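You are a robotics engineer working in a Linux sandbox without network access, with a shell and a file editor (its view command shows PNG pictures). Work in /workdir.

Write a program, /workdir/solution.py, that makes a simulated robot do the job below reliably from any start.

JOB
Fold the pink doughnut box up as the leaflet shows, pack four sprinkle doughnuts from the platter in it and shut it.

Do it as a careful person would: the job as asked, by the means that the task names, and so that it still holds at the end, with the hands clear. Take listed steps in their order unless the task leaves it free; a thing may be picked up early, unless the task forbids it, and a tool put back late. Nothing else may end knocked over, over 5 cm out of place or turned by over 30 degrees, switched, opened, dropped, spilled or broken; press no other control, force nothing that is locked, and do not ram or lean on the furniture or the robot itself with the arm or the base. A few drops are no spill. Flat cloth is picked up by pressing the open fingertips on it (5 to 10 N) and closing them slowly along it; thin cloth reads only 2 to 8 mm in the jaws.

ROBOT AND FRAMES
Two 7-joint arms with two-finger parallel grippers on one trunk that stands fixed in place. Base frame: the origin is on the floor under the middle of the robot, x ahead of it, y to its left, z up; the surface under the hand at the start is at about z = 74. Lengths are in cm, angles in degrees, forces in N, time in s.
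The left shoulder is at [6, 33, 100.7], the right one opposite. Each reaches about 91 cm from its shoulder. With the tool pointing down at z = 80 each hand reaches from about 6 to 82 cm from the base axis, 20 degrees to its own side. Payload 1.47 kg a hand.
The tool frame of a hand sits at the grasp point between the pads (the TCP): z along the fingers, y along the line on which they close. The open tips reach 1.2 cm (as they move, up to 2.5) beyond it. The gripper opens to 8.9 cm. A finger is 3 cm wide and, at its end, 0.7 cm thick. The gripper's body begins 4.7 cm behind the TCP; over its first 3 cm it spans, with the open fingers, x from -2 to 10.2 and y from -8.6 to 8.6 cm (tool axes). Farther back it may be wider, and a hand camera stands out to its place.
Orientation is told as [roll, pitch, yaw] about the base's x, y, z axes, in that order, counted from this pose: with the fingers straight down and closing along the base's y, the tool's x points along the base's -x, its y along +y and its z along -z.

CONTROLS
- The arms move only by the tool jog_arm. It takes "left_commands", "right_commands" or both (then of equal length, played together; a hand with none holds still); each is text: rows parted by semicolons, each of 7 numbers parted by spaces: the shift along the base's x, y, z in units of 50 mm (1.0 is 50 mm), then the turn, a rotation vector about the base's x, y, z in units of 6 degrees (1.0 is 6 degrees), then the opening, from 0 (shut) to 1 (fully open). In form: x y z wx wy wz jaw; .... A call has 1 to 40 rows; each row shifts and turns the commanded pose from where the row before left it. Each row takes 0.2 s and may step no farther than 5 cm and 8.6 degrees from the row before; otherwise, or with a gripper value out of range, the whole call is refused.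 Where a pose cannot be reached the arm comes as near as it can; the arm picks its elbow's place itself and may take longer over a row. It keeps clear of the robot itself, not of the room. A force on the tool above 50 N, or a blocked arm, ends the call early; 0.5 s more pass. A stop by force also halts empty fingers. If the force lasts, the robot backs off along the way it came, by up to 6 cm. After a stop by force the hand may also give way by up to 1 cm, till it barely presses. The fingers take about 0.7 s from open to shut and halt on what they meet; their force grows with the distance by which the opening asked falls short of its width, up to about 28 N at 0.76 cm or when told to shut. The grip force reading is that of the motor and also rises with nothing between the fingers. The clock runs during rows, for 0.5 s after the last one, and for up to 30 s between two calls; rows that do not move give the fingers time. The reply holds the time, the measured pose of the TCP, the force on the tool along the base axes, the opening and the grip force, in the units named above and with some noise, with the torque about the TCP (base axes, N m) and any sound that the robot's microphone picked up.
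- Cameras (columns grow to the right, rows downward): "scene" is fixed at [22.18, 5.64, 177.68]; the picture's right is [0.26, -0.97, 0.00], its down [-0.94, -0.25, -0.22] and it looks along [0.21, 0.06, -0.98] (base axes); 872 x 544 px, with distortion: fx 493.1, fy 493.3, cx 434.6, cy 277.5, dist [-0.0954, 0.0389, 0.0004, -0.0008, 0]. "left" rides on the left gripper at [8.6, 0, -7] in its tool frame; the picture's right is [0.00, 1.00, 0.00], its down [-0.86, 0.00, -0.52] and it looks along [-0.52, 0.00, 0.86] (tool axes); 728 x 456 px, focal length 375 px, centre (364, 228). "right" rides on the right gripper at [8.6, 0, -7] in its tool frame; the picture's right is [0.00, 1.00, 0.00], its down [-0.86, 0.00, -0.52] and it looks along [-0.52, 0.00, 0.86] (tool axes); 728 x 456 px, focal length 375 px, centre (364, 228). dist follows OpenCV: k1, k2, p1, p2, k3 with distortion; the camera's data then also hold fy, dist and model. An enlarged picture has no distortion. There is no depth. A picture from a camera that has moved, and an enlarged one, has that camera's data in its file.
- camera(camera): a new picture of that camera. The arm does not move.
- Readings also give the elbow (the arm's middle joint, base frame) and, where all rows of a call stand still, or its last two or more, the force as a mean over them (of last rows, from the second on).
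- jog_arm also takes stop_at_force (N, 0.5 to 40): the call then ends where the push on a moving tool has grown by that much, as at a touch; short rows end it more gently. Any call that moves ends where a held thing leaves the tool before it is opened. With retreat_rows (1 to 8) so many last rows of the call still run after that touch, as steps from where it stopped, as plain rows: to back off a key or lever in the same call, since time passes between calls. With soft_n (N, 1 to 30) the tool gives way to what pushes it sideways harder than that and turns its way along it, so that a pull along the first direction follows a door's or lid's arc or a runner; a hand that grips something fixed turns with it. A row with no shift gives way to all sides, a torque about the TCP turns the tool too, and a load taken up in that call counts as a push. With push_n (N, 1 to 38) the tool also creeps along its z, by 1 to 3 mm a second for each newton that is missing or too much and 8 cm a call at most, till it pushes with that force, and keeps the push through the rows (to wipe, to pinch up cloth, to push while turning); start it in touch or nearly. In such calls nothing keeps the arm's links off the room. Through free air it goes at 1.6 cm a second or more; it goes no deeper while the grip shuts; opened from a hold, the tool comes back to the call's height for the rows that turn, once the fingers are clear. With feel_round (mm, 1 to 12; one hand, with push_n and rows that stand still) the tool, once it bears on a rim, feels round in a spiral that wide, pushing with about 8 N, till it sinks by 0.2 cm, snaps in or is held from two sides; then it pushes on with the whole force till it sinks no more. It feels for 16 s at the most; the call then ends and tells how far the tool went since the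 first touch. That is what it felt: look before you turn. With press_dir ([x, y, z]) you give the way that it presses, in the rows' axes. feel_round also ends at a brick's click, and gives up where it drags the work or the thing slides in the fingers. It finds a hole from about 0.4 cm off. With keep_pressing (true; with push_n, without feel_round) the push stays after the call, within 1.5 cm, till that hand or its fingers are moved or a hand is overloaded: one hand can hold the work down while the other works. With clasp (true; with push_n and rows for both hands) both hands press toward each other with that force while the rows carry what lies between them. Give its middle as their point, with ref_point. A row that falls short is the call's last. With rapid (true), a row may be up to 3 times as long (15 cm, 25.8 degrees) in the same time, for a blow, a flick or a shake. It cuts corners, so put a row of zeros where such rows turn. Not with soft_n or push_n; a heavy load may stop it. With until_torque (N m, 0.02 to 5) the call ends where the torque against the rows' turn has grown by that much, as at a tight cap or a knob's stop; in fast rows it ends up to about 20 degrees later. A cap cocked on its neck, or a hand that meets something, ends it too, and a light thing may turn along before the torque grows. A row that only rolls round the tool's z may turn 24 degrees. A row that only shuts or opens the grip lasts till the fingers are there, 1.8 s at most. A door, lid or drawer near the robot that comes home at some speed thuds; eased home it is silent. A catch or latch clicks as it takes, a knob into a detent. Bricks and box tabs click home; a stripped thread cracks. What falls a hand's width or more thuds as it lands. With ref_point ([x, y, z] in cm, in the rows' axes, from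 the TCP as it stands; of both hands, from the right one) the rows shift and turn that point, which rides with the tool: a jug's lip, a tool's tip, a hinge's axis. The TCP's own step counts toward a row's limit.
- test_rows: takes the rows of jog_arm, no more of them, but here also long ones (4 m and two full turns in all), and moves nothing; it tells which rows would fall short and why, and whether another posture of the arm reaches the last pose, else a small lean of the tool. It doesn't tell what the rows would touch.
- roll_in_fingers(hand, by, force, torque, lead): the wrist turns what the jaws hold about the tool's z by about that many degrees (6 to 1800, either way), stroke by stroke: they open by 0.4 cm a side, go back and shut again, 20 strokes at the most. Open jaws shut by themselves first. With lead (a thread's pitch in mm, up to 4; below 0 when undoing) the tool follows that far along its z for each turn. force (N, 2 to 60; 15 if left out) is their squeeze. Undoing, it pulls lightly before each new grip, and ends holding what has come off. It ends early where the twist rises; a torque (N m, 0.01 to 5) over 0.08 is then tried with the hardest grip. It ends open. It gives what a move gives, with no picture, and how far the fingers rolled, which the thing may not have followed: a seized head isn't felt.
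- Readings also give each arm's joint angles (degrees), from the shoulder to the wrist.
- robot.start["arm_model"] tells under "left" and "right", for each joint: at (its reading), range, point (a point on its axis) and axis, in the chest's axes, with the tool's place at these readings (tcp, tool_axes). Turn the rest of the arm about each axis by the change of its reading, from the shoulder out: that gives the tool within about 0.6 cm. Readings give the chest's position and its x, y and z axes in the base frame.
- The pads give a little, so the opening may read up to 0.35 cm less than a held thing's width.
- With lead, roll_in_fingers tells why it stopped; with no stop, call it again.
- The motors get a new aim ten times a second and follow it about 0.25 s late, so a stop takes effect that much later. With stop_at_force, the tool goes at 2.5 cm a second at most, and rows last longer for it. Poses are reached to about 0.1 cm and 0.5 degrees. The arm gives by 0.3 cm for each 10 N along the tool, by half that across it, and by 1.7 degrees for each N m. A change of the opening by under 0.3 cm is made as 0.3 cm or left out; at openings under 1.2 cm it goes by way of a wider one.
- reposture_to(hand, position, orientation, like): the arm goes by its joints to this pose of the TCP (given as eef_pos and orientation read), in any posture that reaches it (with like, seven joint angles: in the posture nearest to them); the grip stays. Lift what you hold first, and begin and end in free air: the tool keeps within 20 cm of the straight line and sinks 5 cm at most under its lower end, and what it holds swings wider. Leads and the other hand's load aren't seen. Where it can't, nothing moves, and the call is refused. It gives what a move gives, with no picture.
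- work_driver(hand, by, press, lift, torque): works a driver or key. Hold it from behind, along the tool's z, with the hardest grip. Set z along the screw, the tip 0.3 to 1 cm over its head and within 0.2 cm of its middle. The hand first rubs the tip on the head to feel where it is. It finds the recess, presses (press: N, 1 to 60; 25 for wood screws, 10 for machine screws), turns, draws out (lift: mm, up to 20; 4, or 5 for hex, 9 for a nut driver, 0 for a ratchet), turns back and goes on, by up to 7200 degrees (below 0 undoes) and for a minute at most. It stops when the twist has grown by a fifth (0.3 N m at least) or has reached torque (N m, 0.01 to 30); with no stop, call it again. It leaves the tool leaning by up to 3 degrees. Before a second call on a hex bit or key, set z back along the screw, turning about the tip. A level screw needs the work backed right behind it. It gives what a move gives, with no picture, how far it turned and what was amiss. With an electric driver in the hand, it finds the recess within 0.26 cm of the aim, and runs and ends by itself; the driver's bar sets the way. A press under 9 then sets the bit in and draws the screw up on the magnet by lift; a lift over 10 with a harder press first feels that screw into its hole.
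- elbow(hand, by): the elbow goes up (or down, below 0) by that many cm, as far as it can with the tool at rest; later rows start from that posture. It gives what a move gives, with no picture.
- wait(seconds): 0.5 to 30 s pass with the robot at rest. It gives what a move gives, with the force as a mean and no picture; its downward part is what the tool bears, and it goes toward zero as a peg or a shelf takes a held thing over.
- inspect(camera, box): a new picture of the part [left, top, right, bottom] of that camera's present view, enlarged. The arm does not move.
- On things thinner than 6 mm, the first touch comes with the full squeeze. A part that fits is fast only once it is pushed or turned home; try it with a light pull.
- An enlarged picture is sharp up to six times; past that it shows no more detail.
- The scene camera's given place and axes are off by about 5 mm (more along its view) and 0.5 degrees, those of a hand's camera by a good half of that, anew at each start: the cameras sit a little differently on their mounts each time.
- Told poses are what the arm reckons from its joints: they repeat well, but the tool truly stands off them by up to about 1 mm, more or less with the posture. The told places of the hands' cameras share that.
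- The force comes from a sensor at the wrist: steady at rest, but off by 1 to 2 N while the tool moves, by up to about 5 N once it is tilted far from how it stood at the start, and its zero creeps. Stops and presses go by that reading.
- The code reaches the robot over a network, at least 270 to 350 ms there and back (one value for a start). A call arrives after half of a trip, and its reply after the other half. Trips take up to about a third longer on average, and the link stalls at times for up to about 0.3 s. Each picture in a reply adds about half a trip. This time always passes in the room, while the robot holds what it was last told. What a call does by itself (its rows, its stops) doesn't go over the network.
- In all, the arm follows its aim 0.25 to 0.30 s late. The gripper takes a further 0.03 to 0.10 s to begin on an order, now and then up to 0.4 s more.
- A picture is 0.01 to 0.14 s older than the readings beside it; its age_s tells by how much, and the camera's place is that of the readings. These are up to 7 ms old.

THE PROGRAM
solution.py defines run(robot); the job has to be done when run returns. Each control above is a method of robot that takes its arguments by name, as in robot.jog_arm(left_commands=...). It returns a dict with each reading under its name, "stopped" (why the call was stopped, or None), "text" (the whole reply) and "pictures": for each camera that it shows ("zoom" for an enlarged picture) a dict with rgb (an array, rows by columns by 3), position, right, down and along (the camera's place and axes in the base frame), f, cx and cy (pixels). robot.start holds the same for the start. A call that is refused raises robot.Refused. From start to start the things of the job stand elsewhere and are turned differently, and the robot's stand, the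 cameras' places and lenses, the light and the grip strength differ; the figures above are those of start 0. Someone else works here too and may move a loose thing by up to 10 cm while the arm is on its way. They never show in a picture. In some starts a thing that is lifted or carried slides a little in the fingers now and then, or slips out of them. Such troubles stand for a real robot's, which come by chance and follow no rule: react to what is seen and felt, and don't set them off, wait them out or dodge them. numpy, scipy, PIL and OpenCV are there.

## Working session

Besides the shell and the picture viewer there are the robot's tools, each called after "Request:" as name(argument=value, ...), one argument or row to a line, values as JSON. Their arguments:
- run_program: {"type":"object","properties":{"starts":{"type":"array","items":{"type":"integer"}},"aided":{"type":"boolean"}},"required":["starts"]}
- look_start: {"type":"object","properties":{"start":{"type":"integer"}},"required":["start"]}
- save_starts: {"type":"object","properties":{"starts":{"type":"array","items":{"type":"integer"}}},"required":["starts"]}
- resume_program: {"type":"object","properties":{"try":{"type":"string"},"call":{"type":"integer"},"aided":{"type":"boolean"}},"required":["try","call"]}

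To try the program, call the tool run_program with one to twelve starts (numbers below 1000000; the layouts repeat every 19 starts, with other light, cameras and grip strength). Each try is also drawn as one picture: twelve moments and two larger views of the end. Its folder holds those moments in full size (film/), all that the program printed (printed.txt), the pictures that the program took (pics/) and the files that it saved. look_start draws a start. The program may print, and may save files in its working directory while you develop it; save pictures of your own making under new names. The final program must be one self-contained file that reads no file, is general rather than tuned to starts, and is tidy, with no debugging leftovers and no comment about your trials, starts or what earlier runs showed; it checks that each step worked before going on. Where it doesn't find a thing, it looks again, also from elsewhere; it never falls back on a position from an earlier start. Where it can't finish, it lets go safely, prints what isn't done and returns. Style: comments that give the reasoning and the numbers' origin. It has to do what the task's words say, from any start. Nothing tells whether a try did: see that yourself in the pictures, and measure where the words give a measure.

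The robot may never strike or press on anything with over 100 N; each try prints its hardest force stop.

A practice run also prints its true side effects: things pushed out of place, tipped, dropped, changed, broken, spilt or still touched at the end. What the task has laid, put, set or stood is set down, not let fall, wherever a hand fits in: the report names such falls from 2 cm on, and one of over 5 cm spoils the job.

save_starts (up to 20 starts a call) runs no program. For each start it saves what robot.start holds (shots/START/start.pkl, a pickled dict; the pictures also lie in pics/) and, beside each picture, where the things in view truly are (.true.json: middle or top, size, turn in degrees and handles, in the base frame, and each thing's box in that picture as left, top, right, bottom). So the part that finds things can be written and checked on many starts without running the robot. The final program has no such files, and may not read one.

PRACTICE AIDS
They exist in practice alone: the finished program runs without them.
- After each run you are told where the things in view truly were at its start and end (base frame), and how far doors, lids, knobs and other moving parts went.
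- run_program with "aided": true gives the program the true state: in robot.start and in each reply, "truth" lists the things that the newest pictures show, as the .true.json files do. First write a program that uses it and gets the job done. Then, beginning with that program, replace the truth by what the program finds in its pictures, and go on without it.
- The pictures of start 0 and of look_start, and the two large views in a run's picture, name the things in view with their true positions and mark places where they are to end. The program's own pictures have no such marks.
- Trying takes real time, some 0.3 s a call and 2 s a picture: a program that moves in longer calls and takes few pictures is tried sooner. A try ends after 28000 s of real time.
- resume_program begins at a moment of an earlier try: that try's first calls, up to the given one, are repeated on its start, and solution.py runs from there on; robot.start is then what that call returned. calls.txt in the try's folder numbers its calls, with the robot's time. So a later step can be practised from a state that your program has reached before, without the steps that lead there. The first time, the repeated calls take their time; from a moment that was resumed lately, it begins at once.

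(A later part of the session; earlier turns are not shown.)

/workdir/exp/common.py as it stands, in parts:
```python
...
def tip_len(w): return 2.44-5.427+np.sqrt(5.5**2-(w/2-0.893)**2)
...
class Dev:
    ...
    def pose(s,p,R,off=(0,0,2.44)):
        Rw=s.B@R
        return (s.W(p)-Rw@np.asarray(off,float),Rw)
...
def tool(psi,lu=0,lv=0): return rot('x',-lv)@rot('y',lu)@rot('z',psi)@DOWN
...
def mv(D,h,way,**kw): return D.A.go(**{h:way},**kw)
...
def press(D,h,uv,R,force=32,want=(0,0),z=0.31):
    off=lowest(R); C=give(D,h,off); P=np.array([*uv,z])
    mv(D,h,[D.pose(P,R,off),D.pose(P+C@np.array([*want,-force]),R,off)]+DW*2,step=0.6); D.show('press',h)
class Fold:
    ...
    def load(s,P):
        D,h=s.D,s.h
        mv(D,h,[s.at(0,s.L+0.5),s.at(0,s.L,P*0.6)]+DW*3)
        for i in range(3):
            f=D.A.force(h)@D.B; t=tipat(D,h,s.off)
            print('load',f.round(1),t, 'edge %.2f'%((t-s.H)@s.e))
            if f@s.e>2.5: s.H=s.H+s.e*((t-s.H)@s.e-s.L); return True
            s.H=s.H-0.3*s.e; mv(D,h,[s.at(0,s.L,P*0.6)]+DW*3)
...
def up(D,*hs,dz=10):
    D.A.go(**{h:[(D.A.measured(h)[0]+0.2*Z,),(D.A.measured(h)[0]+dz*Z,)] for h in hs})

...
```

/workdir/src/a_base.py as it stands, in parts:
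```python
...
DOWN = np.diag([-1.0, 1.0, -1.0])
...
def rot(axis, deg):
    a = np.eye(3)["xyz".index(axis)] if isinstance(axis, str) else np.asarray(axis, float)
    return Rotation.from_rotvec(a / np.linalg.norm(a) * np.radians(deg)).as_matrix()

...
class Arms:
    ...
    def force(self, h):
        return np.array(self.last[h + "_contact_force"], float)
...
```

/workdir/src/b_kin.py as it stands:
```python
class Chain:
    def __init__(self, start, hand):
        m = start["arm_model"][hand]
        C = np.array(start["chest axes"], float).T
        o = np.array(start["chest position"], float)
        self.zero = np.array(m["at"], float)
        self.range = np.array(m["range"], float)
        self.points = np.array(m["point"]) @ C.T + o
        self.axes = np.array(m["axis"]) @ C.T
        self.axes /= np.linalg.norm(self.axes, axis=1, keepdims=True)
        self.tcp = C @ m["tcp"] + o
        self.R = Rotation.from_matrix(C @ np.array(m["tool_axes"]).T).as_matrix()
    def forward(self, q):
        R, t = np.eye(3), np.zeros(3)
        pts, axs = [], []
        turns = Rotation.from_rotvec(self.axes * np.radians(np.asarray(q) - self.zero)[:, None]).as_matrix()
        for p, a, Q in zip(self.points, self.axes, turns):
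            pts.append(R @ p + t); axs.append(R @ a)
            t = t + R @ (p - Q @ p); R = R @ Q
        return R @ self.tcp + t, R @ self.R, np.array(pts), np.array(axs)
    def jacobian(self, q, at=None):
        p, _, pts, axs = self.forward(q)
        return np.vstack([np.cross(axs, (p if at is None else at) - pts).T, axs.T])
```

```bash
cd /workdir && for f in 8 10 16 17 18 19 20 21; do echo "#### e$f"; cat exp/e$f.py; done; cat mk.sh dev_util.py
```

```text
#### e8
def run(robot):
    D=Dev(robot); A=D.A
    for s,hh,wh,RH in ((1,'right','left',tool(-90,-22,-12)),(-1,'left','right',tool(180,8,15))):
        D.upd(A.last); D.frame()
        pw={'left':90,'right':-90}[wh]
        F=Fold(D,wh,(7.65*s,0),(s,0),5.12,tool(pw,0,20*s))
        mv(D,wh,[D.pose([13*s,5*s,14],F.R)+(0,)])
        mv(D,hh,[D.pose([-4*s,-5*s,14],RH)+(0,)])
        hover(D,hh,(-4*s,0),RH)
        F.touch()
        press(D,hh,(-4*s,0),RH,32,(3*s,0))
        mv(D,wh,F.lift(140)+DW*2); D.show('lift %s'%(F.angle(),),wh); D.show('holder',hh)
        D.joints()
        for a in (150,160,165,170):
            mv(D,wh,[F.at(120,4.4),F.at(a-10,4.4,0,5),F.at(a,4.4,0,5.5)]+DW*2); D.show('a%d %s'%(a,F.angle()),wh)
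            mv(D,wh,[F.at(130,4.4),F.at(105,4.4),F.at(70,4.4)]+DW); D.show('off')
            if D.T['left side' if s<0 else 'right side']['now']>87: break
        A.go(**{hh:[(A.measured(hh)[0]+0.2*Z,),(A.measured(hh)[0]+12*Z,)],wh:[(A.aim[wh][0]+10*Z,)]}); D.show('up')
    robot.camera(camera='right')
#### e10
def run(robot):
    D=Dev(robot); A=D.A
    for sv,hh,wh,RH,hv in ((1,'right','left',tool(-90,0,-20),-13),(-1,'left','right',tool(90,0,20),18)):
        D.upd(A.last); D.frame()
        RW=tool(90*sv,0,5*sv)
        A.go(**{wh:[D.pose([0,14*sv,12],RW)],hh:[D.pose([0,hv,12],RH)]})
        hover(D,hh,(0,hv),RH); press(D,hh,(0,hv),RH,20)
        for su in (-1,1):
            w=ear_way(D,su,sv,RW,[-55])[0]
            mv(D,wh,[(w[0]+7*Z,w[1]),w]+ear_way(D,su,sv,RW,range(-40,100,15))); D.show('e95')
            for top in ((110,130,150) if su<0 else (150,)):
                mv(D,wh,ear_way(D,su,sv,RW,list(range(80,top,15))+[top])+DW*2); D.show('e%d'%top,wh)
                mv(D,wh,ear_way(D,su,sv,RW,list(range(top,45,-15)))); D.show('off')
            up(D,wh,dz=8)
        up(D,hh)
    robot.camera(camera='right')
#### e16
def run(robot):
    D=Dev(robot); A=D.A
    sv,hh,wh,RH,hv=-1,'left','right',tool(90,0,20),18
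    RW=tool(90*sv,0,5*sv)
    hover(D,hh,(0,hv),RH); press(D,hh,(0,hv),RH,20)
    for su in (-1,1):
        w=ear_way(D,su,sv,RW,[40])[0]
        mv(D,wh,[(w[0]+7*Z,w[1]),w])
        for top in (160,170):
            mv(D,wh,ear_way(D,su,sv,RW,list(range(80,top,15))+[top])+DW*2); D.show('e%d'%top,wh)
            mv(D,wh,ear_way(D,su,sv,RW,list(range(top,45,-15)))); D.show('off')
        up(D,wh,dz=8)
    for su in (-1,1):
        P=lambda u,z: D.pose([su*u,-4,z],RW)
        mv(D,wh,[P(10.5,9),P(10.5,4.3)])
        for u in (8.3,8.0):
            mv(D,wh,[P(u,4.3)]+DW*2,step=1); D.show('push %.1f'%u,wh)
            mv(D,wh,[P(9.5,4.3)],step=1); D.show('off')
        mv(D,wh,[P(10.5,9)])
    up(D,hh)
#### e17
def run(robot):
    D=Dev(robot); A=D.A
    RH=tool(270,0,15)
    F=Fold(D,'right',(-4.2,-8.15),(0,-1),11.0,tool(-180,-10,0),back=0)
    RW=tool(-90,0,-5)
    R0=tool(90,0,20); hover(D,'left',(0,18),R0); press(D,'left',(0,18),R0,20)
    P=lambda u,z: D.pose([u,-5,z],RW)
    mv(D,'right',[P(11.5,9),P(11.5,2.5)])
    for u in (9.2,9.0,8.9):
        mv(D,'right',[P(u,2.5)]+DW*2,step=1); D.show('push %.1f'%u,'right')
    mv(D,'right',[P(11,2.5),P(11,9)],step=1); D.show('off')
    A.go(right=[D.pose([0,-19,14],F.R)]); up(D,'left')
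    A.go(left=[D.pose([0,18,14],RH)]); hover(D,'left',(0,4),RH)
    F.touch(); print('z',F.z); press(D,'left',(0,4),RH,28)
    L=F.L
    F.load(10); mv(D,'right',[F.at(0,L,8)]+[F.at(a,L,8,1) for a in (1,2,4,6)]+[F.at(6,L+0.8),F.at(0,L+0.8),F.at(0,L),F.at(0,L,10)]+DW*2); D.show('P','right'); way=[]
    for a in (1,2,3.5,5,7,9,11,13,15,17,19,21,24,27,30,33,36): way.append(F.at(a,L-0.1*min(1,a/18),10,1.5*min(1,a/18)))
    mv(D,'right',way); D.show('lift '+F.angle(),'right')
    if D.T['front wall']['now']<10: return
    mv(D,'right',[F.at(a,L-0.1-0.7*k,10*(1-k),2) for a,k in ((48,.25),(60,.5),(72,.75),(84,1),(95,1))]); D.show('up '+F.angle(),'right')
    def over(a,r=4.4):
        c,s=np.cos(np.radians(a)),np.sin(np.radians(a))
        H=np.array([-2,-8.15,5.265])+0.66*np.array([0,np.sin(np.radians(min(a,90))),np.cos(np.radians(min(a,90)))])
        d=np.array([0,s,c]); m=np.array([0,c,-s]); R=tool(-180,-10,-15*np.clip(min(a/40,(150-a)/50),0,1))
        P=(FINGER[[0,2,4,6,8,10,12,14]]-TIP)@R.T
        P=P[P@d+r<5.3]
        return D.pose(H+r*d-(0.155+(P@m).max())*m+0.25*m,R)
    for a,r in ((30,3),(45,2.5),(60,2.5),(75,2.5),(90,2.5),(110,3),(130,4),(150,4.4),(165,4.4),(180,4.4)):
        mv(D,'right',[over(a-10,r),over(a,r)]+DW); D.show('o%d'%a,'right')
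    robot.camera(camera='right')
#### e18
def run(robot):
    D=Dev(robot); A=D.A
    R=tool(-180); U=-1
    def si(vi,w,z): return D.pose([U,vi-w/2,z],R,(0,0,tip_len(w)))+(w/8.88,)
    def st(vo,w,z): return si(vo+w,w,z)
    mv(D,'right',[si(-5.0,0,7.0),si(-4.2,0,7.0)]+DW,step=1); D.show('a','right')
    mv(D,'right',[si(-4.2,w,7.0) for w in (1.3,2.1,3,3.8,4.6)]+DW*2,step=1); D.show('open','right')
    for a in ((-8.6,4.5,5.5),(-8.4,4.4,4),(-8.35,4.2,2.5),(-8.35,3.7,1.3),(-8.35,3.2,0.7),(-8.35,2.7,0.9),(-8.35,2.2,1.2),(-8.35,1.7,1.5),(-8.35,1.3,1.8),(-8.35,0.9,1.9)):
        mv(D,'right',[st(*a)]+DW*3,step=0.7); D.show('%s g%.0f'%(a,A.last['right_finger_force']),'right')
    robot.camera(camera='right')
#### e19
def run(robot):
    D=Dev(robot); A=D.A
    D.c[:2]+=D.B[:2,:2]@[-0.1,0.1]
    R=tool(-180); U=-1
    def si(vi,w,z): return D.pose([U,vi-w/2,z],R,(0,0,tip_len(w)))+(w/8.88,)
    def st(vo,w,z): return si(vo+w,w,z)
    A.jaw['right']=0.9/8.88
    for a in ((-8.2,0.5,1.9),(-8.2,0.5,0.9),(-8.0,0.1,0.9),(-8.0,0.1,0.5),(-8.35,1.25,0.5),(-8.2,0.6,0.5),(-8.8,2.0,0.8),(-9.8,4,0.8)):
        mv(D,'right',[st(*a)]+DW*4,step=0.7); D.show('%s g%.0f'%(a,A.last['right_finger_force']),'right')
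    robot.camera(camera='right')
#### e20
def run(robot):
    D=Dev(robot); A=D.A
    R=tool(-180); h='right'
    up(D,h,dz=7); mv(D,h,[D.pose([0,-7.7,7],R)+(0,)]+DW*3)
    C=give(D,h,TIP)
    for f in (3,6,10,15,20,26,32):
        mv(D,h,[D.pose(np.array([0,-7.7,5.5])+C@[0,0,-f],R)]+DW*2,step=0.5); D.show('f%d %s'%(f,tipat(D,h,TIP)),h)
    print(A.last['text'][-300:])
    up(D,h,dz=5); D.show('up',h)
    robot.camera(camera='right')
#### e21
def run(robot):
    D=Dev(robot); A=D.A
    mv(D,'right',[D.pose([0,-20,16],tool(-90))])
    RH=tool(270,0,15); off=lowest(RH)
    press(D,'left',(0,4),RH,6)
    mv(D,'left',[(A.aim['left'][0]+D.B@[0,-8.5,0],)]+DW,step=1); D.show('drag','left')
    up(D,'left'); D.frame()
    for s in (1,-1):
        RH=tool(-20 if s>0 else -160,-8*s,-25)
        F=Fold(D,'left',(7.28*s,21),(s,0),4.25,tool(270,0,15))
        mv(D,'left',[D.pose([12*s,30,14],F.R)+(0,)])
        mv(D,'right',[D.pose([-3*s,8,14],RH)+(0,)]); hover(D,'right',(-2.5*s,21),RH)
        F.touch(); press(D,'right',(-2.5*s,21),RH,32,(3*s,0))
        raise_flap(D,F,170); D.joints()
        up(D,'left','right'); D.show('up'); D.frame()
        mv(D,'right',[D.pose([0,0,14],RH)])
    RH=tool(-160,0,-25)
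    F=Fold(D,'left',(0,28.55),(0,1),4.3,tool(180,0,0))
    mv(D,'left',[D.pose([0,36,14],F.R)+(0,)])
    hover(D,'right',(0,18),RH); F.touch(); press(D,'right',(0,18),RH,30,(0,3))
    raise_flap(D,F,174); D.joints()
    up(D,'left','right'); D.show('up')
    robot.camera(camera='left')
#!/bin/bash
cat src/a_base.py src/b_kin.py "$@" > solution.py
import numpy as np, cv2, json, pickle
from PIL import Image
def load_start(s):
    d=pickle.load(open(f'/workdir/shots/{s}/start.pkl','rb'))
    T={}
    for c in ['scene','left','right']:
        for t in json.load(open(f'/workdir/shots/{s}/pics/000_{c}.true.json'))['things']:
            T[t['name'].replace('pink doughnut box ','')]=t
    return d,T
def load_pic(path):
    p=json.load(open(path[:-4]+'.json'))
    p={k:(np.array(v) if isinstance(v,list) else v) for k,v in p.items()}
    p['rgb']=np.array(Image.open(path).convert('RGB'))
    return p
def project(p,P):
    d=np.asarray(P,float)-p['position']
    z=d@p['along']; x=d@p['right']/z; y=d@p['down']/z
    if p.get('dist') is not None:
        k1,k2,p1,p2,k3=p['dist']; r2=x*x+y*y
        g=1+k1*r2+k2*r2*r2+k3*r2**3
        x,y=x*g+2*p1*x*y+p2*(r2+2*x*x), y*g+p1*(r2+2*y*y)+2*p2*x*y
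    u=p['cx']+p['f']*x; v=p['cy']+p.get('fy',p['f'])*y
    u=np.where(z>0,u,-1e4)
    return np.stack([u,v],-1)
def rectify(p,z=74.2,x=(10,100),y=(-60,70),res=4):
    X,Y=np.meshgrid(np.arange(x[1],x[0],-1/res),np.arange(y[1],y[0],-1/res),indexing='ij')
    uv=project(p,np.stack([X,Y,np.full_like(X,z)],-1)).astype(np.float32)
    return cv2.remap(p['rgb'],uv[...,0],uv[...,1],cv2.INTER_LINEAR)
```

```bash
cd /workdir && cat runs/046_start3/printed.txt | cut -c1-260; tail -25 runs/046_start3/calls.txt | cut -c1-160
```

```text
top l tcp[ 0.14 26.47  5.56] F[ 0.8 -4.7  7.5] w0.00 box[0.  0.  0.2] y9 t0 TUCK134 RW92 LW92 RBE77 LBE79 RS90 LS91 IW87 
off box[0.  0.  0.2] y9 t0 TUCK59 
up box[-0.2 -0.3  0.2] y10 t0 TUCK66 WT92 
press r tcp[-1.13 -9.65  4.6 ] F[ 0.1 -0.  -0.4] w0.00 box[0.2 0.9 0.2] y10 t0 FW90 LFE90 
grip l tcp[ 0.45 30.3   4.98] F[-0.   1.5  0.7] w3.20 box[-3.5 -0.   0.2] y21 t0 WT92 IW87 RW68 RS91 stopped in row 15 (left hand): the force on the tool passed its limit at 64 N (the readings are from after the stop); the commanded pose is now the measured on
60 l tcp[-0.04 15.34 21.02] F[-0.1  0.9 -0.1] w0.00 box[-3.5  0.3  0.2] y21 t0 RBE82 LBE82 RW78 
rel box[-3.5  0.3  0.2] y21 t0  
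under box[-3.5 -0.1  0.2] y21 t0 FW90 LFE90 
50 box[-3.7  0.3  0.2] y22 t0 FW90 LFE90 
away [ 0.  -0.3  0.4] [ 0.3  0.4 -0.2] box[-3.7  0.3  0.2] y22 t0  
71 [ 0.2 -0.   0.5] [ 0.5  0.2 -0.2] box[-3.7  0.3  0.2] y22 t0  
push [ 0.2 -0.   0.4] [0.4 0.  0. ] box[-3.8  0.8  0.2] y22 t0  
77 [ 0.1 -0.1  0.4] [ 0.4  0.3 -0.6] box[-3.8  0.8  0.2] y22 t0  
away [ 0.2 -0.1  0.5] [ 0.2  0.4 -0.2] box[-3.8  0.8  0.2] y22 t0  
82 [ 0.4 -0.2  0.5] [-0.2  0.2 -0.2] box[-3.8  0.8  0.2] y22 t0  
86 [0.  0.2 0.1] [0.3 0.5 0. ] box[-3.8  0.8  0.2] y22 t0  
89 [ 0.1 -0.   0.4] [ 0.2  0.7 -0.1] box[-3.8  0.8  0.2] y22 t0  
92 [0.2 0.1 0.2] [ 0.3  0.5 -0.4] box[-3.8  0.8  0.2] y22 t0  
95 [ 0.2 -0.   0.4] [0.5 0.4 0. ] box[-3.8  0.8  0.2] y22 t0  
up box[-3.8  0.8  0.2] y22 t0  
wait box[-3.8  0.8  0.2] y22 t0  
186 416.2 s jog_arm
187 418.9 s jog_arm
188 421.1 s jog_arm
189 428.6 s jog_arm
190 430.3 s jog_arm
191 436.0 s jog_arm
192 437.8 s jog_arm
193 441.8 s jog_arm
194 445.9 s jog_arm
195 449.9 s jog_arm
196 454.7 s jog_arm
197 462.4 s jog_arm
198 464.0 s jog_arm
199 465.8 s jog_arm
200 468.9 s jog_arm
201 470.4 s jog_arm
202 471.9 s jog_arm
203 473.1 s jog_arm
204 474.4 s jog_arm
205 475.7 s jog_arm
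206 477.0 s jog_arm
207 478.3 s jog_arm
208 479.8 s jog_arm
209 490.7 s wait
210 491.0 s camera
```

View /workdir/v/leaf.png

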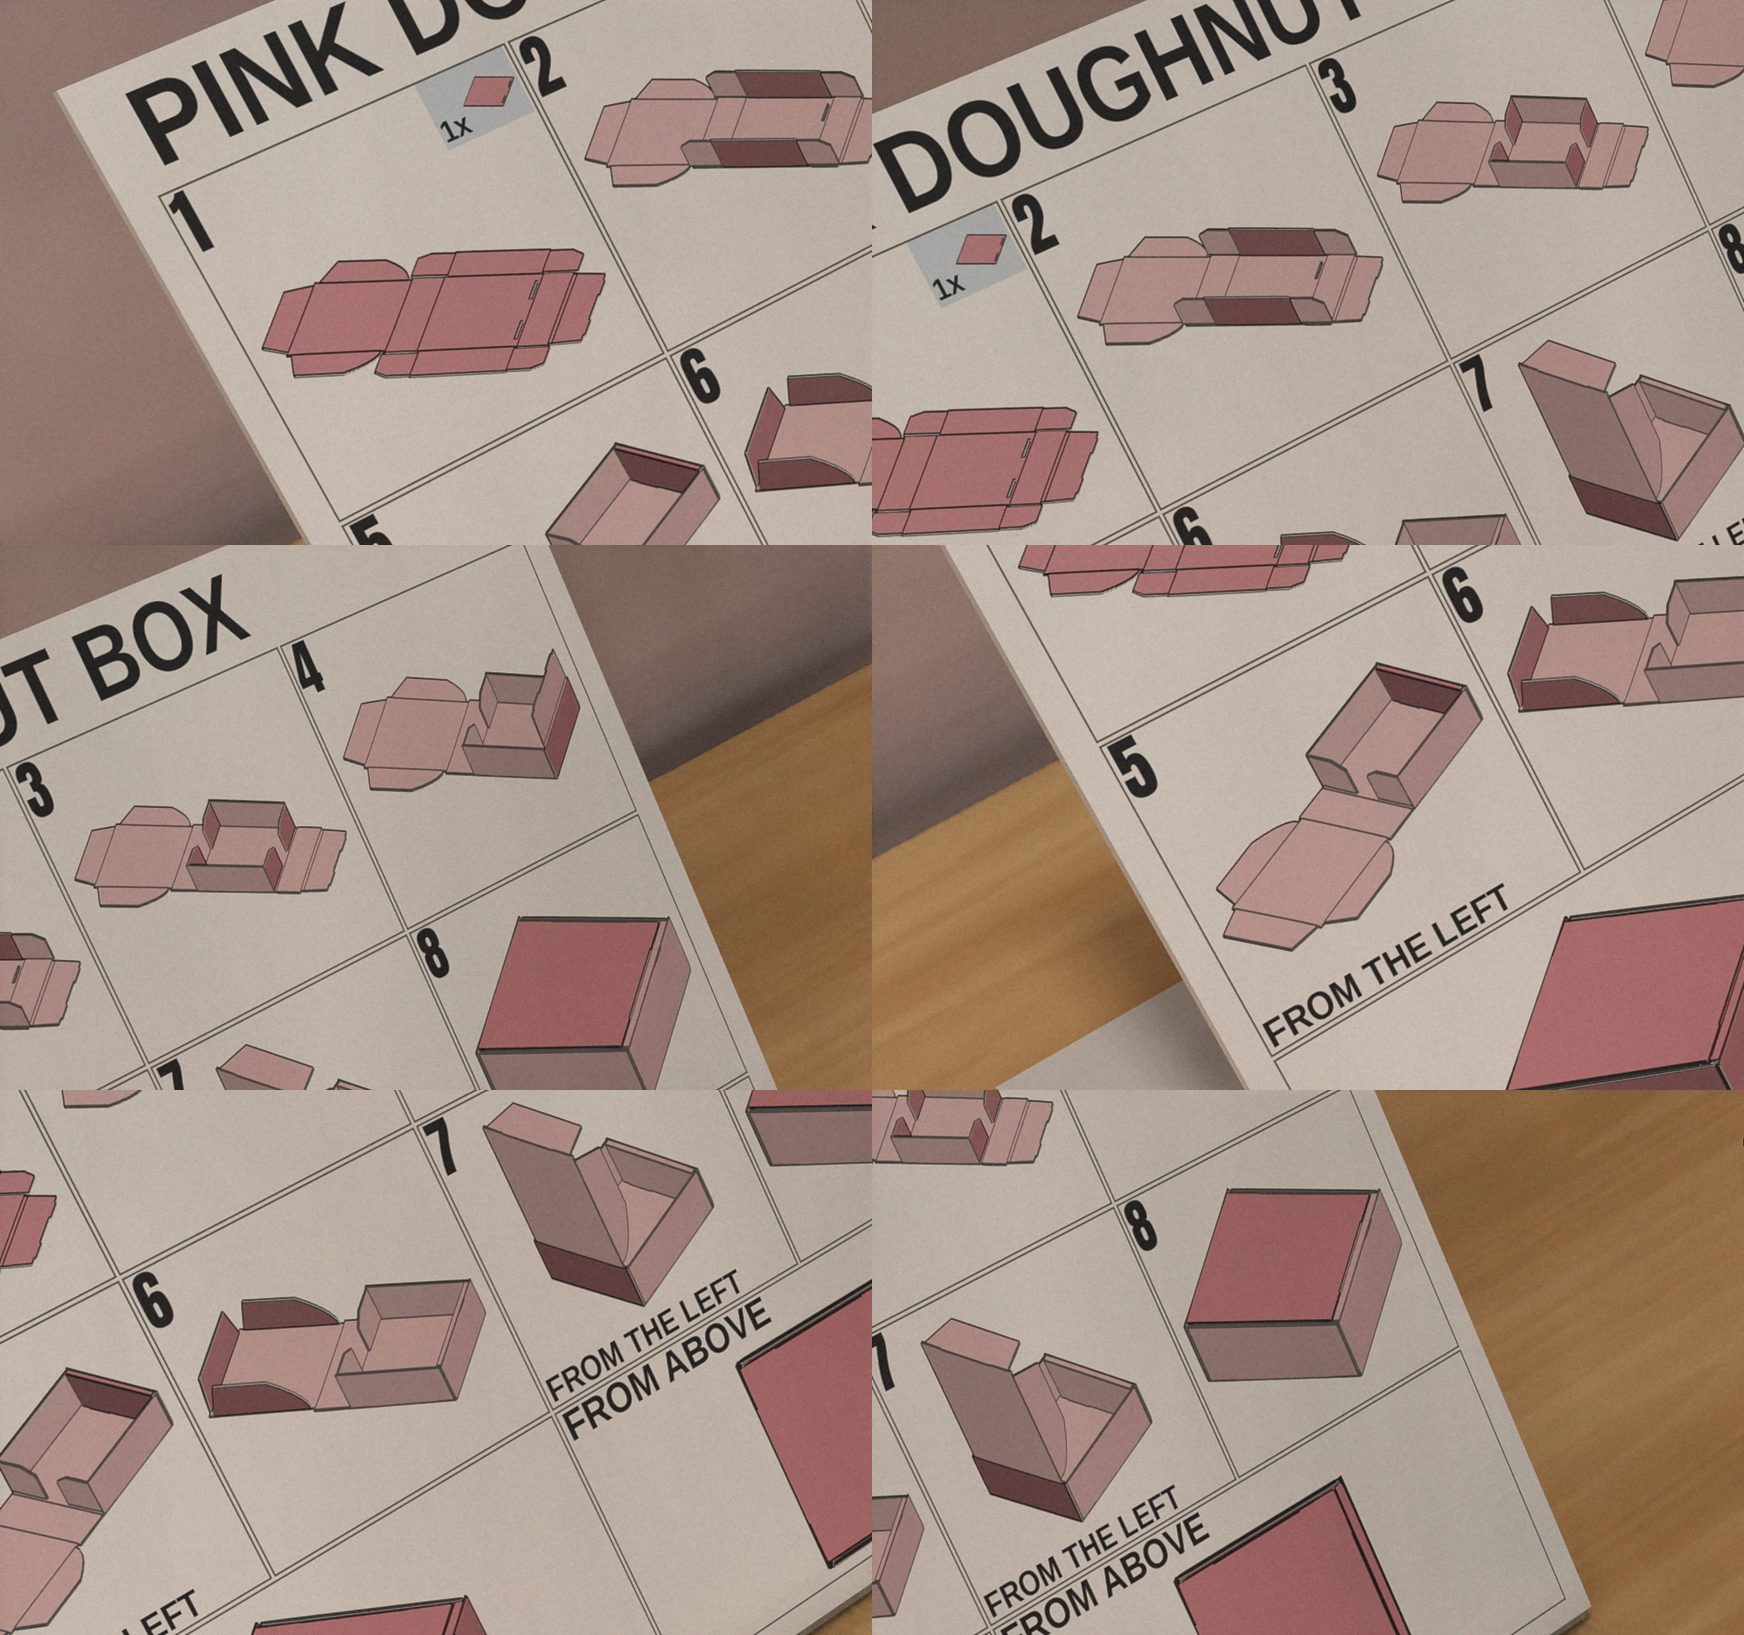

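```bash
cd /workdir && sed -n 178,190p runs/046_start3/calls.txt; head -5 runs/046_start3/calls.txt; cat exp/e23.py; cat runs/044_start3/printed.txt | cut -c1-200 | head -8; ls runs/046_start3 runs/046_start3/film
```

```text
178 397.2 s jog_arm
179 399.9 s jog_arm
180 401.9 s jog_arm
181 404.2 s jog_arm
182 406.2 s jog_arm
183 409.0 s jog_arm
184 412.2 s jog_arm
185 414.4 s jog_arm
186 416.2 s jog_arm
187 418.9 s jog_arm
188 421.1 s jog_arm
189 428.6 s jog_arm
190 430.3 s jog_arm
1 3.5 s jog_arm
2 6.6 s jog_arm
3 8.4 s jog_arm
4 10.2 s jog_arm
5 12.2 s jog_arm
def lidpt(bw,lid,r):
    H=np.array([0,8.15,0.155]); d=lambda a: np.array([0,np.cos(np.radians(a)),np.sin(np.radians(a))])
    return H+5.1*d(bw)+r*d(bw+lid)-0.155*d(bw+lid+90)
def run(robot):
    D=Dev(robot); A=D.A
    RG=tool(-180,0,-35); og=lowest(RG)
    mv(D,'right',[D.pose([0,-8.2,14],RG,og),D.pose([0,-8.2,6.3],RG,og)]); press(D,'right',(0,-8.2),RG,18,z=5.4)
    RW=tool(90,0,5)
    for su in (-1,1):
        w=ear_way(D,su,1,RW,[50])[0]
        mv(D,'left',[(w[0]+9*Z,w[1]),w]+ear_way(D,su,1,RW,list(range(65,170,15))+[170])+DW*2+ear_way(D,su,1,RW,range(170,55,-15))); up(D,'left',dz=9); D.show('ear')
    mv(D,'left',[D.pose([0,28,12],tool(180))])
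    H=np.array([0,8.15,0.155])
    def g(a,w,dz=0):
        Q=rot('x',a); return D.pose(H+Q@[0,20.4,1.6+dz],Q@tool(180))+(w/8.88,)
    mv(D,'left',[g(0,3,8),g(0,3),g(0,0)]+DW*3); D.show('grip','left')
    mv(D,'left',[g(a,0) for a in range(4,49,4)]+DW); D.show('48','left')
    mv(D,'left',[g(a,0) for a in range(44,16,-4)]+DW); D.show('20','left')
    mv(D,'left',[g(20,3),(None,),g(20,3,6)]); D.show('rel','left')
    off=np.array([-1.5,0,2.44])
    P=lambda bw,lid,r,lean: D.pose(lidpt(bw,lid,r),tool(270,0,lean),off)+(0,)
    mv(D,'left',[D.pose([0,33,16],tool(270,0,35),off)+(0,),D.pose([0,31,2.7],tool(270,0,35),off),P(8,0,13.4,35)]); D.show('under','left')
    for w in ((20,0,13.4,35),(35,0,13.4,35),(50,0,13.4,30),(65,0,13.4,25),(80,0,13.4,20),(90,5,13.4,15),(90,20,13,15),(90,30,13,15),(90,40,12,15),(90,50,10,15),(90,60,8,15),(90,66,8,15),(90,70,8,15),(90,74,8,15),(90,78,8,15),(90,82,8,15),(90,86,8,15),(90,90,8,15),(90,92,8,15)):
        mv(D,'left',[P(*w)]+DW,step=1.5); D.show('%s %s %s'%(w[:2],(A.force('left')@D.B).round(1)[1:],(A.force('right')@D.B).round(0)[1:]))
    up(D,'left',dz=8); D.show('up'); up(D,'right',dz=8); D.show('up')
    robot.camera(camera='left')
press r tcp[-0.06 -9.17  7.52] F[ 2.9  1.4 11.4] w0.00 box[0.  0.  0.3] y9 t1 WT92 FW89 IW87 RS90 TUCK93 RW92 LW92 RBE77 BW-1 
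ear box[-0.  -0.1  0.2] y9 t1 BW-1 
ear box[-0.  -0.1  0.2] y9 t0 RBE87 
grip l tcp[-0.02 28.46  4.24] F[ 0.3 -1.8  0.2] w0.33 box[-0.  -0.1  0.2] y9 t0 TUCK90 BW0 
48 l tcp[ 0.02 18.77 18.09] F[-0.5  2.9  0.4] w0.33 box[-0.  -0.1  0.3] y9 t1 TUCK87 LID16 BW34 
20 l tcp[ 0.01 25.89 10.99] F[ 0.3  0.2 -0.3] w0.33 box[-0.  -0.1  0.2] y9 t1 TUCK89 LID4 BW16 
rel l tcp[-0.03 23.85 16.68] F[ 0.1  0.1 -0.1] w3.00 box[-0.  -0.1  0.2] y9 t0 BW7 LID0 
under l tcp[-0.04 29.13  3.79] F[-0.1  0.7  0.7] w0.00 box[-0.  -0.1  0.2] y9 t0 LID2 BW12 
runs/046_start3:
calls.txt
film
film.png
pics
printed.txt
solution.py

runs/046_start3/film:
00_349s.png
01_368s.png
02_368s.png
03_388s.png
04_409s.png
05_409s.png
06_436s.png
07_436s.png
08_462s.png
09_491s.png
10_491s.png
11_491s.png
```

```bash
cd /workdir && python - <<'E'
s=open('exp/e25.py').read()
a=s.index("    F=Fold(D,'left'"); b=s.index("    RG=tool(-180,0,-35)")
s=s[:a]+s[b:]
s=s.replace("mv(D,'right',[D.pose([0,-8.2,14],RG,og),D.pose([0,-8.2,6.3],RG,og)]); press(D,'right',(0,-8.2),RG,18,z=5.4)","mv(D,'right',[D.pose([0,-7.75,14],RG,og),D.pose([0,-7.75,6.3],RG,og)]); press(D,'right',(0,-7.75),RG,18,z=5.4)")
open('exp/e26.py','w').write(s)
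E
./mk.sh exp/common.py exp/e26.py
```

```text
(no output)
```

Request:
resume_program(
  try="046_start3",
  call=186,
  aided=true,
)

```text
start 3: the program ran to its end; ended at 493 s after 24 calls; force stops 0; side effects: none; picture: runs/047_start3/film.png
truly, at the start (base frame, cm): pink doughnut box middle [44.5, 15.9, 74.1], turned 9.0 degrees; sprinkle doughnut middle [40.2, -16.9, 75.7], turned -81.0 degrees; pink doughnut box inside top [44.5, 16.1, 74.3], turned 9.0 degrees; sprinkle doughnut middle [50.7, -20.0, 75.7], turned -11.0 degrees; sprinkle doughnut middle [43.9, -23.6, 75.7], turned 59.0 degrees; sprinkle doughnut middle [47.1, -13.1, 75.7], turned -151.0 degrees; pink doughnut box front wall middle [46.2, 5.3, 74.1], turned to -0.0 degrees (shut 90.0, open 0.0); pink doughnut box wall top middle [46.7, 2.5, 74.1], turned to -0.0 degrees (shut 90.0, open 0.0); pink doughnut box left side middle [34.5, 14.3, 74.1], turned to -0.0 degrees (shut 90.0, open 0.0); pink doughnut box right side middle [54.6, 17.5, 74.1], turned to -0.0 degrees (shut 90.0, open 0.0); pink doughnut box left front ear middle [36.1, 3.7, 74.1], turned to -0.0 degrees (shut 90.0, open 0.0); pink doughnut box right front ear middle [56.3, 6.9, 74.1], turned to -0.0 degrees (shut 90.0, open 0.0); pink doughnut box inner wall middle [47.1, -0.3, 74.1], turned to 0.0 degrees (shut 90.0, open 0.0); platter middle [45.5, -18.4, 74.9], turned -151.0 degrees; pink doughnut box back wall middle [42.9, 26.5, 74.1], turned to -0.0 degrees (shut 90.0, open 0.0); pink doughnut box left back ear middle [32.8, 24.9, 74.1], turned to 0.0 degrees (shut 90.0, open 0.0)
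truly, at the end (base frame, cm): pink doughnut box middle [44.8, 7.5, 74.2], turned 10.0 degrees; sprinkle doughnut middle [40.2, -16.9, 75.7], turned -81.0 degrees; sprinkle doughnut middle [47.1, -13.1, 75.7], turned -151.0 degrees; pink doughnut box wall top middle [46.1, -0.3, 79.2], turned to 92.6 degrees (shut 90.0, open 0.0); pink doughnut box front wall middle [46.2, -0.6, 76.7], turned to 89.5 degrees (shut 90.0, open 0.0); pink doughnut box inner wall middle [46.1, 0.1, 76.7], turned to 86.6 degrees (shut 90.0, open 0.0); pink doughnut box lid flap middle [46.0, 0.5, 77.0], turned to 86.5 degrees (shut 90.0, open 0.0); pink doughnut box lid middle [44.7, 8.2, 79.1], turned to 93.2 degrees (shut 90.0, open 0.0); pink doughnut box back wall middle [43.5, 15.6, 76.7], turned to 87.6 degrees (shut 90.0, open 0.0); pink doughnut box right lid wing middle [51.8, 9.1, 77.2], turned to 91.5 degrees (shut 90.0, open 0.0); pink doughnut box right back ear middle [48.2, 16.0, 76.7], turned to 89.5 degrees (shut 90.0, open 0.0); pink doughnut box left lid wing middle [37.7, 6.7, 77.2], turned to 91.4 degrees (shut 90.0, open 0.0); platter middle [45.5, -18.4, 74.9], turned -151.0 degrees; pink doughnut box right side middle [52.4, 8.7, 76.7], turned to 90.1 degrees (shut 90.0, open 0.0); pink doughnut box left side middle [37.3, 6.2, 76.7], turned to 90.9 degrees (shut 90.0, open 0.0); leaflet middle [78.1, 12.5, 87.3], turned -71.0 degrees
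truly, parts that move: pink doughnut box front wall turns from 90 (shut) to 0 (open) degrees: -0 at the start, -0 to 89.5 on the way, 89.5 at the end; pink doughnut box wall top turns from 90 (shut) to 0 (open) degrees: -0 at the start, -0 to 92.6 on the way, 92.6 at the end; pink doughnut box left side turns from 90 (shut) to 0 (open) degrees: -0 at the start, -0 to 90.9 on the way, 90.9 at the end; pink doughnut box right side turns from 90 (shut) to 0 (open) degrees: -0 at the start, -0 to 90.1 on the way, 90.1 at the end; pink doughnut box left front ear turns from 90 (shut) to 0 (open) degrees: -0 at the start, -0 to -0 on the way, -0 at the end; pink doughnut box right front ear turns from 90 (shut) to 0 (open) degrees: -0 at the start, -0 to -0 on the way, -0 at the end; pink doughnut box inner wall turns from 90 (shut) to 0 (open) degrees: 0 at the start, 0 to 86.6 on the way, 86.6 at the end; pink doughnut box back wall turns from 90 (shut) to 0 (open) degrees: -0 at the start, -0.2 to 90.5 on the way, 87.6 at the end
press r tcp[-0.07 -8.65  7.49] F[ 0.5  0.7 13.1] w0.00 box[0.  0.  0.2] y10 t0 WT92 FW90 RS90 TUCK66 RW92 RBE77 LW91 
grip l tcp[ 0.02 29.99  3.97] F[-1.1 -1.8  0.4] w0.33 box[0.  0.  0.2] y10 t0 TUCK70 RBE87 
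60 l tcp[ 0.02 15.71 20.96] F[0.9 2.2 0.3] w0.33 box[0.  0.  0.3] y10 t1 TUCK66 LID17 BW46 
rel box[0.  0.  0.2] y10 t0 TUCK69 LID3 BW14 
under box[0.  0.  0.2] y10 t0  
50 box[0.  0.  0.1] y10 t0 LID47 TUCK67 BW90 RBE90 
away [0.5 0.5 1.4] [ 0.1  0.4 -0.8] box[-0.  -0.1  0.2] y10 t0 LID50 TUCK55 
71 [0.5 0.3 1.5] [ 0.2  0.2 -0.2] box[ 0.  -0.4  0.1] y10 t0 LID70 
push [-0.5  1.3  2.8] [ 0.7 -1.4 -0.4] box[-0.   0.3  0.1] y10 t0 TUCK98 LID73 BW89 
77 [-0.2  2.1  4.6] [ 0.2 -2.7 -1.3] box[-0.   0.3  0.1] y10 t0 TUCK96 LID78 
away [1.  0.2 2. ] [0.3 0.  0. ] box[-0.1  0.2  0.1] y10 t0 LID79 TUCK96 
82 [-0.5  0.1  1.3] [-0.1  0.2  0. ] box[-0.1  0.2  0.1] y10 t0 LID85 BW89 TUCK93 
86 [0.  0.2 1.5] [0.4 0.3 0.2] box[-0.1  0.1  0.1] y10 t0 LID89 BW88 TUCK90 
89 [-0.2 -0.3  1.7] [0.2 0.3 0.2] box[-0.1  0.1  0.1] y10 t0 LID92 BW88 TUCK87 
92 [-1.4  0.9  4.7] [ 0.2  0.3 -0.1] box[-0.1  0.1  0.1] y10 t0 LID95 TUCK85 
95 [-4.1  1.1 11.9] [ 0.3  0.2 -0.1] box[-0.1  0.1  0.1] y10 t0 LID93 BW89 TUCK87 
up box[-0.1  0.1  0.2] y10 t0 BW88 
wait box[-0.1  0.1  0.2] y10 t0
```

View /workdir/runs/047_start3/film.png

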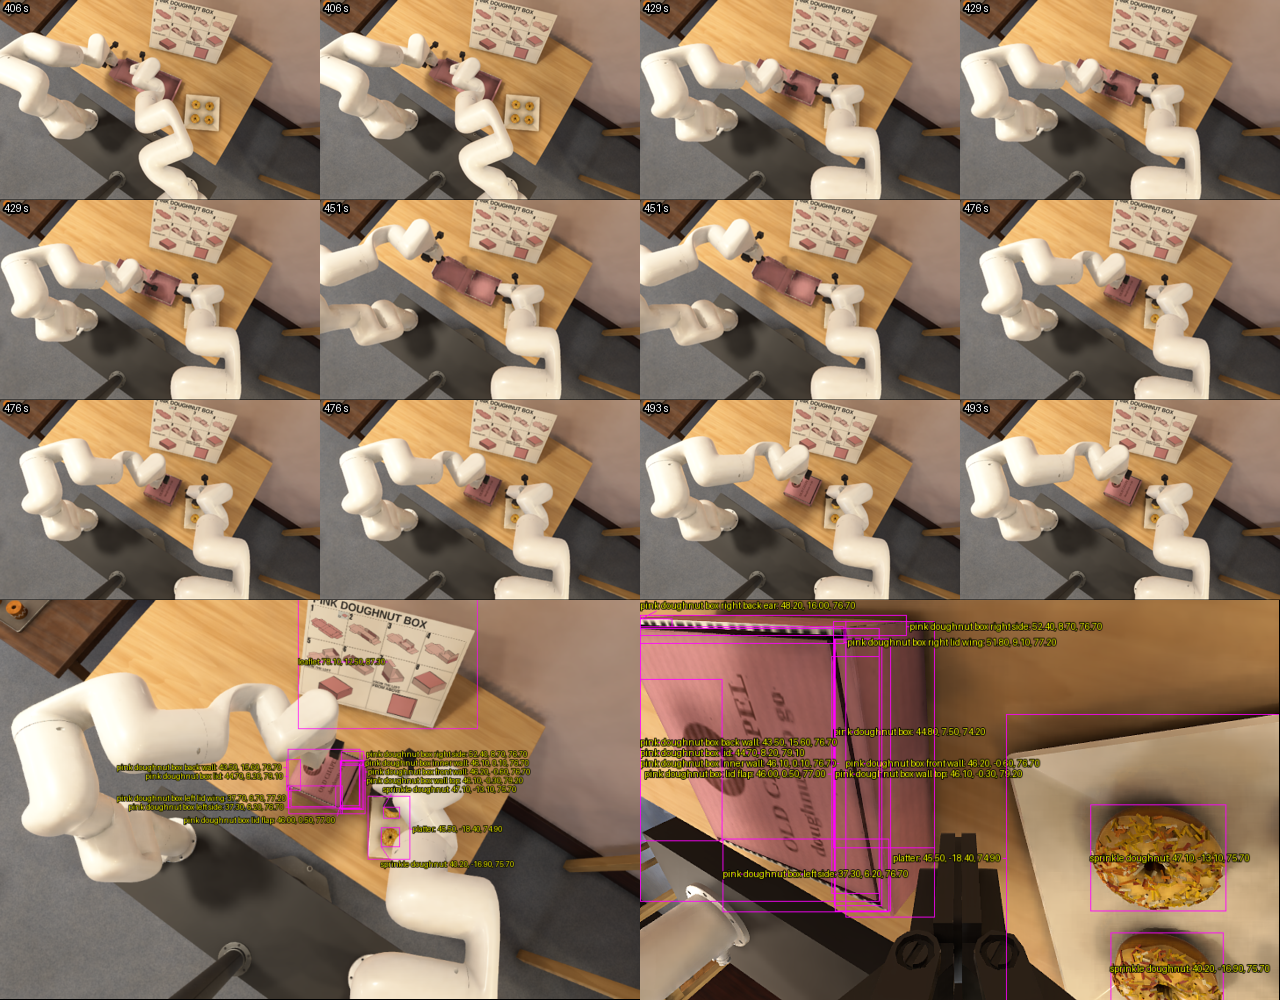

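```bash
cd /workdir
cat runs/047_start3/calls.txt | tail -26
```

```text
185 414.4 s jog_arm
186 416.2 s jog_arm
187 418.9 s jog_arm
188 421.3 s jog_arm
189 428.8 s jog_arm
190 430.4 s jog_arm
191 436.1 s jog_arm
192 438.0 s jog_arm
193 443.4 s jog_arm
194 447.6 s jog_arm
195 451.4 s jog_arm
196 456.1 s jog_arm
197 463.9 s jog_arm
198 465.4 s jog_arm
199 467.2 s jog_arm
200 470.4 s jog_arm
201 472.1 s jog_arm
202 473.5 s jog_arm
203 474.8 s jog_arm
204 476.1 s jog_arm
205 477.4 s jog_arm
206 478.7 s jog_arm
207 480.1 s jog_arm
208 481.8 s jog_arm
209 492.6 s wait
210 493.0 s camera
```

```bash
cd /workdir && python - <<'E'
import json
for s in range(19):
    T=[]
    for c in ['scene','left','right']:
        T+= [t for t in json.load(open(f'shots/{s}/pics/000_{c}.true.json'))['things']]
    seen=set()
    out=[]
    for t in T:
        if 'pink' in t['name'] : continue
        k=(t['name'],tuple(t.get('centre',t.get('top',[]))))
        if k in seen: continue
        seen.add(k); out.append('%s %s %s'%(t['name'][:12],t.get('size'),t.get('centre',[0,0,0])[2]))
    print(s,sorted(set(out)))
E
cat > exp/e27.py <<'E'
def dn(D): return [t for t in D.A.last['truth'] if t['name']=='sprinkle doughnut']
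def run(robot):
    D=Dev(robot); A=D.A; h='right'
    up(D,h,dz=8)
    print([ (t['centre'],t['size']) for t in dn(D)])
    c=np.array([47.1,-13.1,74.6]); pc=np.array([45.5,-18.4]); d=c[:2]-pc
    psi=np.degrees(np.arctan2(d[1],d[0]))-90-90
    R=rot('z',psi)@DOWN; print(psi)
    def P(c,z,w,R=R): return (np.array([c[0],c[1],z+tip_len(w)]),R,w/8.88)
    mv(D,h,[P(c,86,6.2),P(c,75.1,6.2)]+DW)
    def sh(t): print(t,A.last['right_gripper_width'],A.last['right_finger_force'],A.force(h).round(1),[t['centre'] for t in dn(D)],[l for l in A.last['text'].split('\n') if not l.startswith(('clock','stops so','left_','right_','chest','left joints allow','right joints allow'))])
    sh('down'); robot.camera(camera='right')
    for w in (5.6,5.2,4.9,4.6):
        mv(D,h,[P(c,75.1,w)]+DW*3); sh(w)
    robot.camera(camera='right')
    mv(D,h,[P(c,79,4.6)]+DW*3); sh('up')
    mv(D,h,[P(c,75.1,4.6)]+DW*3); sh('down')
    mv(D,h,[P(c,75.1,6.2)]+DW*3+[P(c,86,6.2)]); sh('rel')
E
./mk.sh exp/common.py exp/e27.py
```

```text
0 ['platter [19.2, 19.2, 1.8] 74.9', 'sprinkle dou [4.7, 4.9, 2.2] 75.7', 'sprinkle dou [4.8, 4.8, 2.3] 75.7', 'sprinkle dou [4.9, 4.7, 2.3] 75.7']
1 ['sprinkle dou [4.7, 4.9, 2.2] 75.7', 'sprinkle dou [4.8, 4.8, 2.3] 75.7', 'sprinkle dou [4.9, 4.7, 2.3] 75.7']
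2 ['platter [19.2, 19.2, 1.8] 74.9', 'sprinkle dou [4.7, 4.9, 2.2] 75.7', 'sprinkle dou [4.8, 4.8, 2.3] 75.7', 'sprinkle dou [4.9, 4.7, 2.3] 75.7']
3 ['platter [19.2, 19.2, 1.8] 74.9', 'sprinkle dou [4.7, 4.9, 2.2] 75.7', 'sprinkle dou [4.8, 4.8, 2.3] 75.7', 'sprinkle dou [4.9, 4.7, 2.3] 75.7']
4 ['platter [19.2, 19.2, 1.8] 74.9', 'sprinkle dou [4.7, 4.9, 2.2] 75.7', 'sprinkle dou [4.8, 4.8, 2.3] 75.7', 'sprinkle dou [4.9, 4.7, 2.3] 75.7']
5 ['platter [19.2, 19.2, 1.8] 74.9', 'sprinkle dou [4.7, 4.9, 2.2] 75.7', 'sprinkle dou [4.8, 4.8, 2.3] 75.7', 'sprinkle dou [4.9, 4.7, 2.3] 75.7']
6 ['platter [19.2, 19.2, 1.8] 74.9', 'sprinkle dou [4.7, 4.9, 2.2] 75.7', 'sprinkle dou [4.8, 4.8, 2.3] 75.7', 'sprinkle dou [4.9, 4.7, 2.3] 75.7']
7 ['leaflet [42.0, 19.3, 26.5] 87.3', 'platter [19.2, 19.2, 1.8] 74.9', 'sprinkle dou [4.7, 4.9, 2.2] 75.7', 'sprinkle dou [4.8, 4.8, 2.3] 75.7', 'sprinkle dou [4.9, 4.7, 2.3] 75.7']
8 ['leaflet [42.0, 19.3, 26.5] 87.3', 'platter [19.2, 19.2, 1.8] 74.9', 'sprinkle dou [4.7, 4.9, 2.2] 75.7', 'sprinkle dou [4.8, 4.8, 2.3] 75.7', 'sprinkle dou [4.9, 4.7, 2.3] 75.7']
9 ['platter [19.2, 19.2, 1.8] 74.9', 'sprinkle dou [4.7, 4.9, 2.2] 75.7', 'sprinkle dou [4.8, 4.8, 2.3] 75.7', 'sprinkle dou [4.9, 4.7, 2.3] 75.7']
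10 ['sprinkle dou [4.7, 4.9, 2.2] 75.7', 'sprinkle dou [4.8, 4.8, 2.3] 75.7', 'sprinkle dou [4.9, 4.7, 2.3] 75.7']
11 ['leaflet [42.0, 19.3, 26.5] 87.3', 'platter [19.2, 19.2, 1.8] 74.9', 'sprinkle dou [4.7, 4.9, 2.2] 75.7', 'sprinkle dou [4.8, 4.8, 2.3] 75.7', 'sprinkle dou [4.9, 4.7, 2.3] 75.7']
12 ['platter [19.2, 19.2, 1.8] 74.9', 'sprinkle dou [4.7, 4.9, 2.2] 75.7', 'sprinkle dou [4.8, 4.8, 2.3] 75.7', 'sprinkle dou [4.9, 4.7, 2.3] 75.7']
13 ['leaflet [42.0, 19.3, 26.5] 87.3', 'platter [19.2, 19.2, 1.8] 74.9', 'sprinkle dou [4.7, 4.9, 2.2] 75.7', 'sprinkle dou [4.8, 4.8, 2.3] 75.7', 'sprinkle dou [4.9, 4.7, 2.3] 75.7']
14 ['platter [19.2, 19.2, 1.8] 74.9', 'sprinkle dou [4.7, 4.9, 2.2] 75.7', 'sprinkle dou [4.8, 4.8, 2.3] 75.7', 'sprinkle dou [4.9, 4.7, 2.3] 75.7']
15 ['platter [19.2, 19.2, 1.8] 74.9', 'sprinkle dou [4.7, 4.9, 2.2] 75.7', 'sprinkle dou [4.8, 4.8, 2.3] 75.7', 'sprinkle dou [4.9, 4.7, 2.3] 75.7']
16 ['sprinkle dou [4.7, 4.9, 2.2] 75.7', 'sprinkle dou [4.8, 4.8, 2.3] 75.7', 'sprinkle dou [4.9, 4.7, 2.3] 75.7']
17 ['leaflet [42.0, 19.3, 26.5] 87.3', 'platter [19.2, 19.2, 1.8] 74.9', 'sprinkle dou [4.7, 4.9, 2.2] 75.7', 'sprinkle dou [4.8, 4.8, 2.3] 75.7', 'sprinkle dou [4.9, 4.7, 2.3] 75.7']
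18 ['platter [19.2, 19.2, 1.8] 74.9', 'sprinkle dou [4.7, 4.9, 2.2] 75.7', 'sprinkle dou [4.8, 4.8, 2.3] 75.7', 'sprinkle dou [4.9, 4.7, 2.3] 75.7']
```

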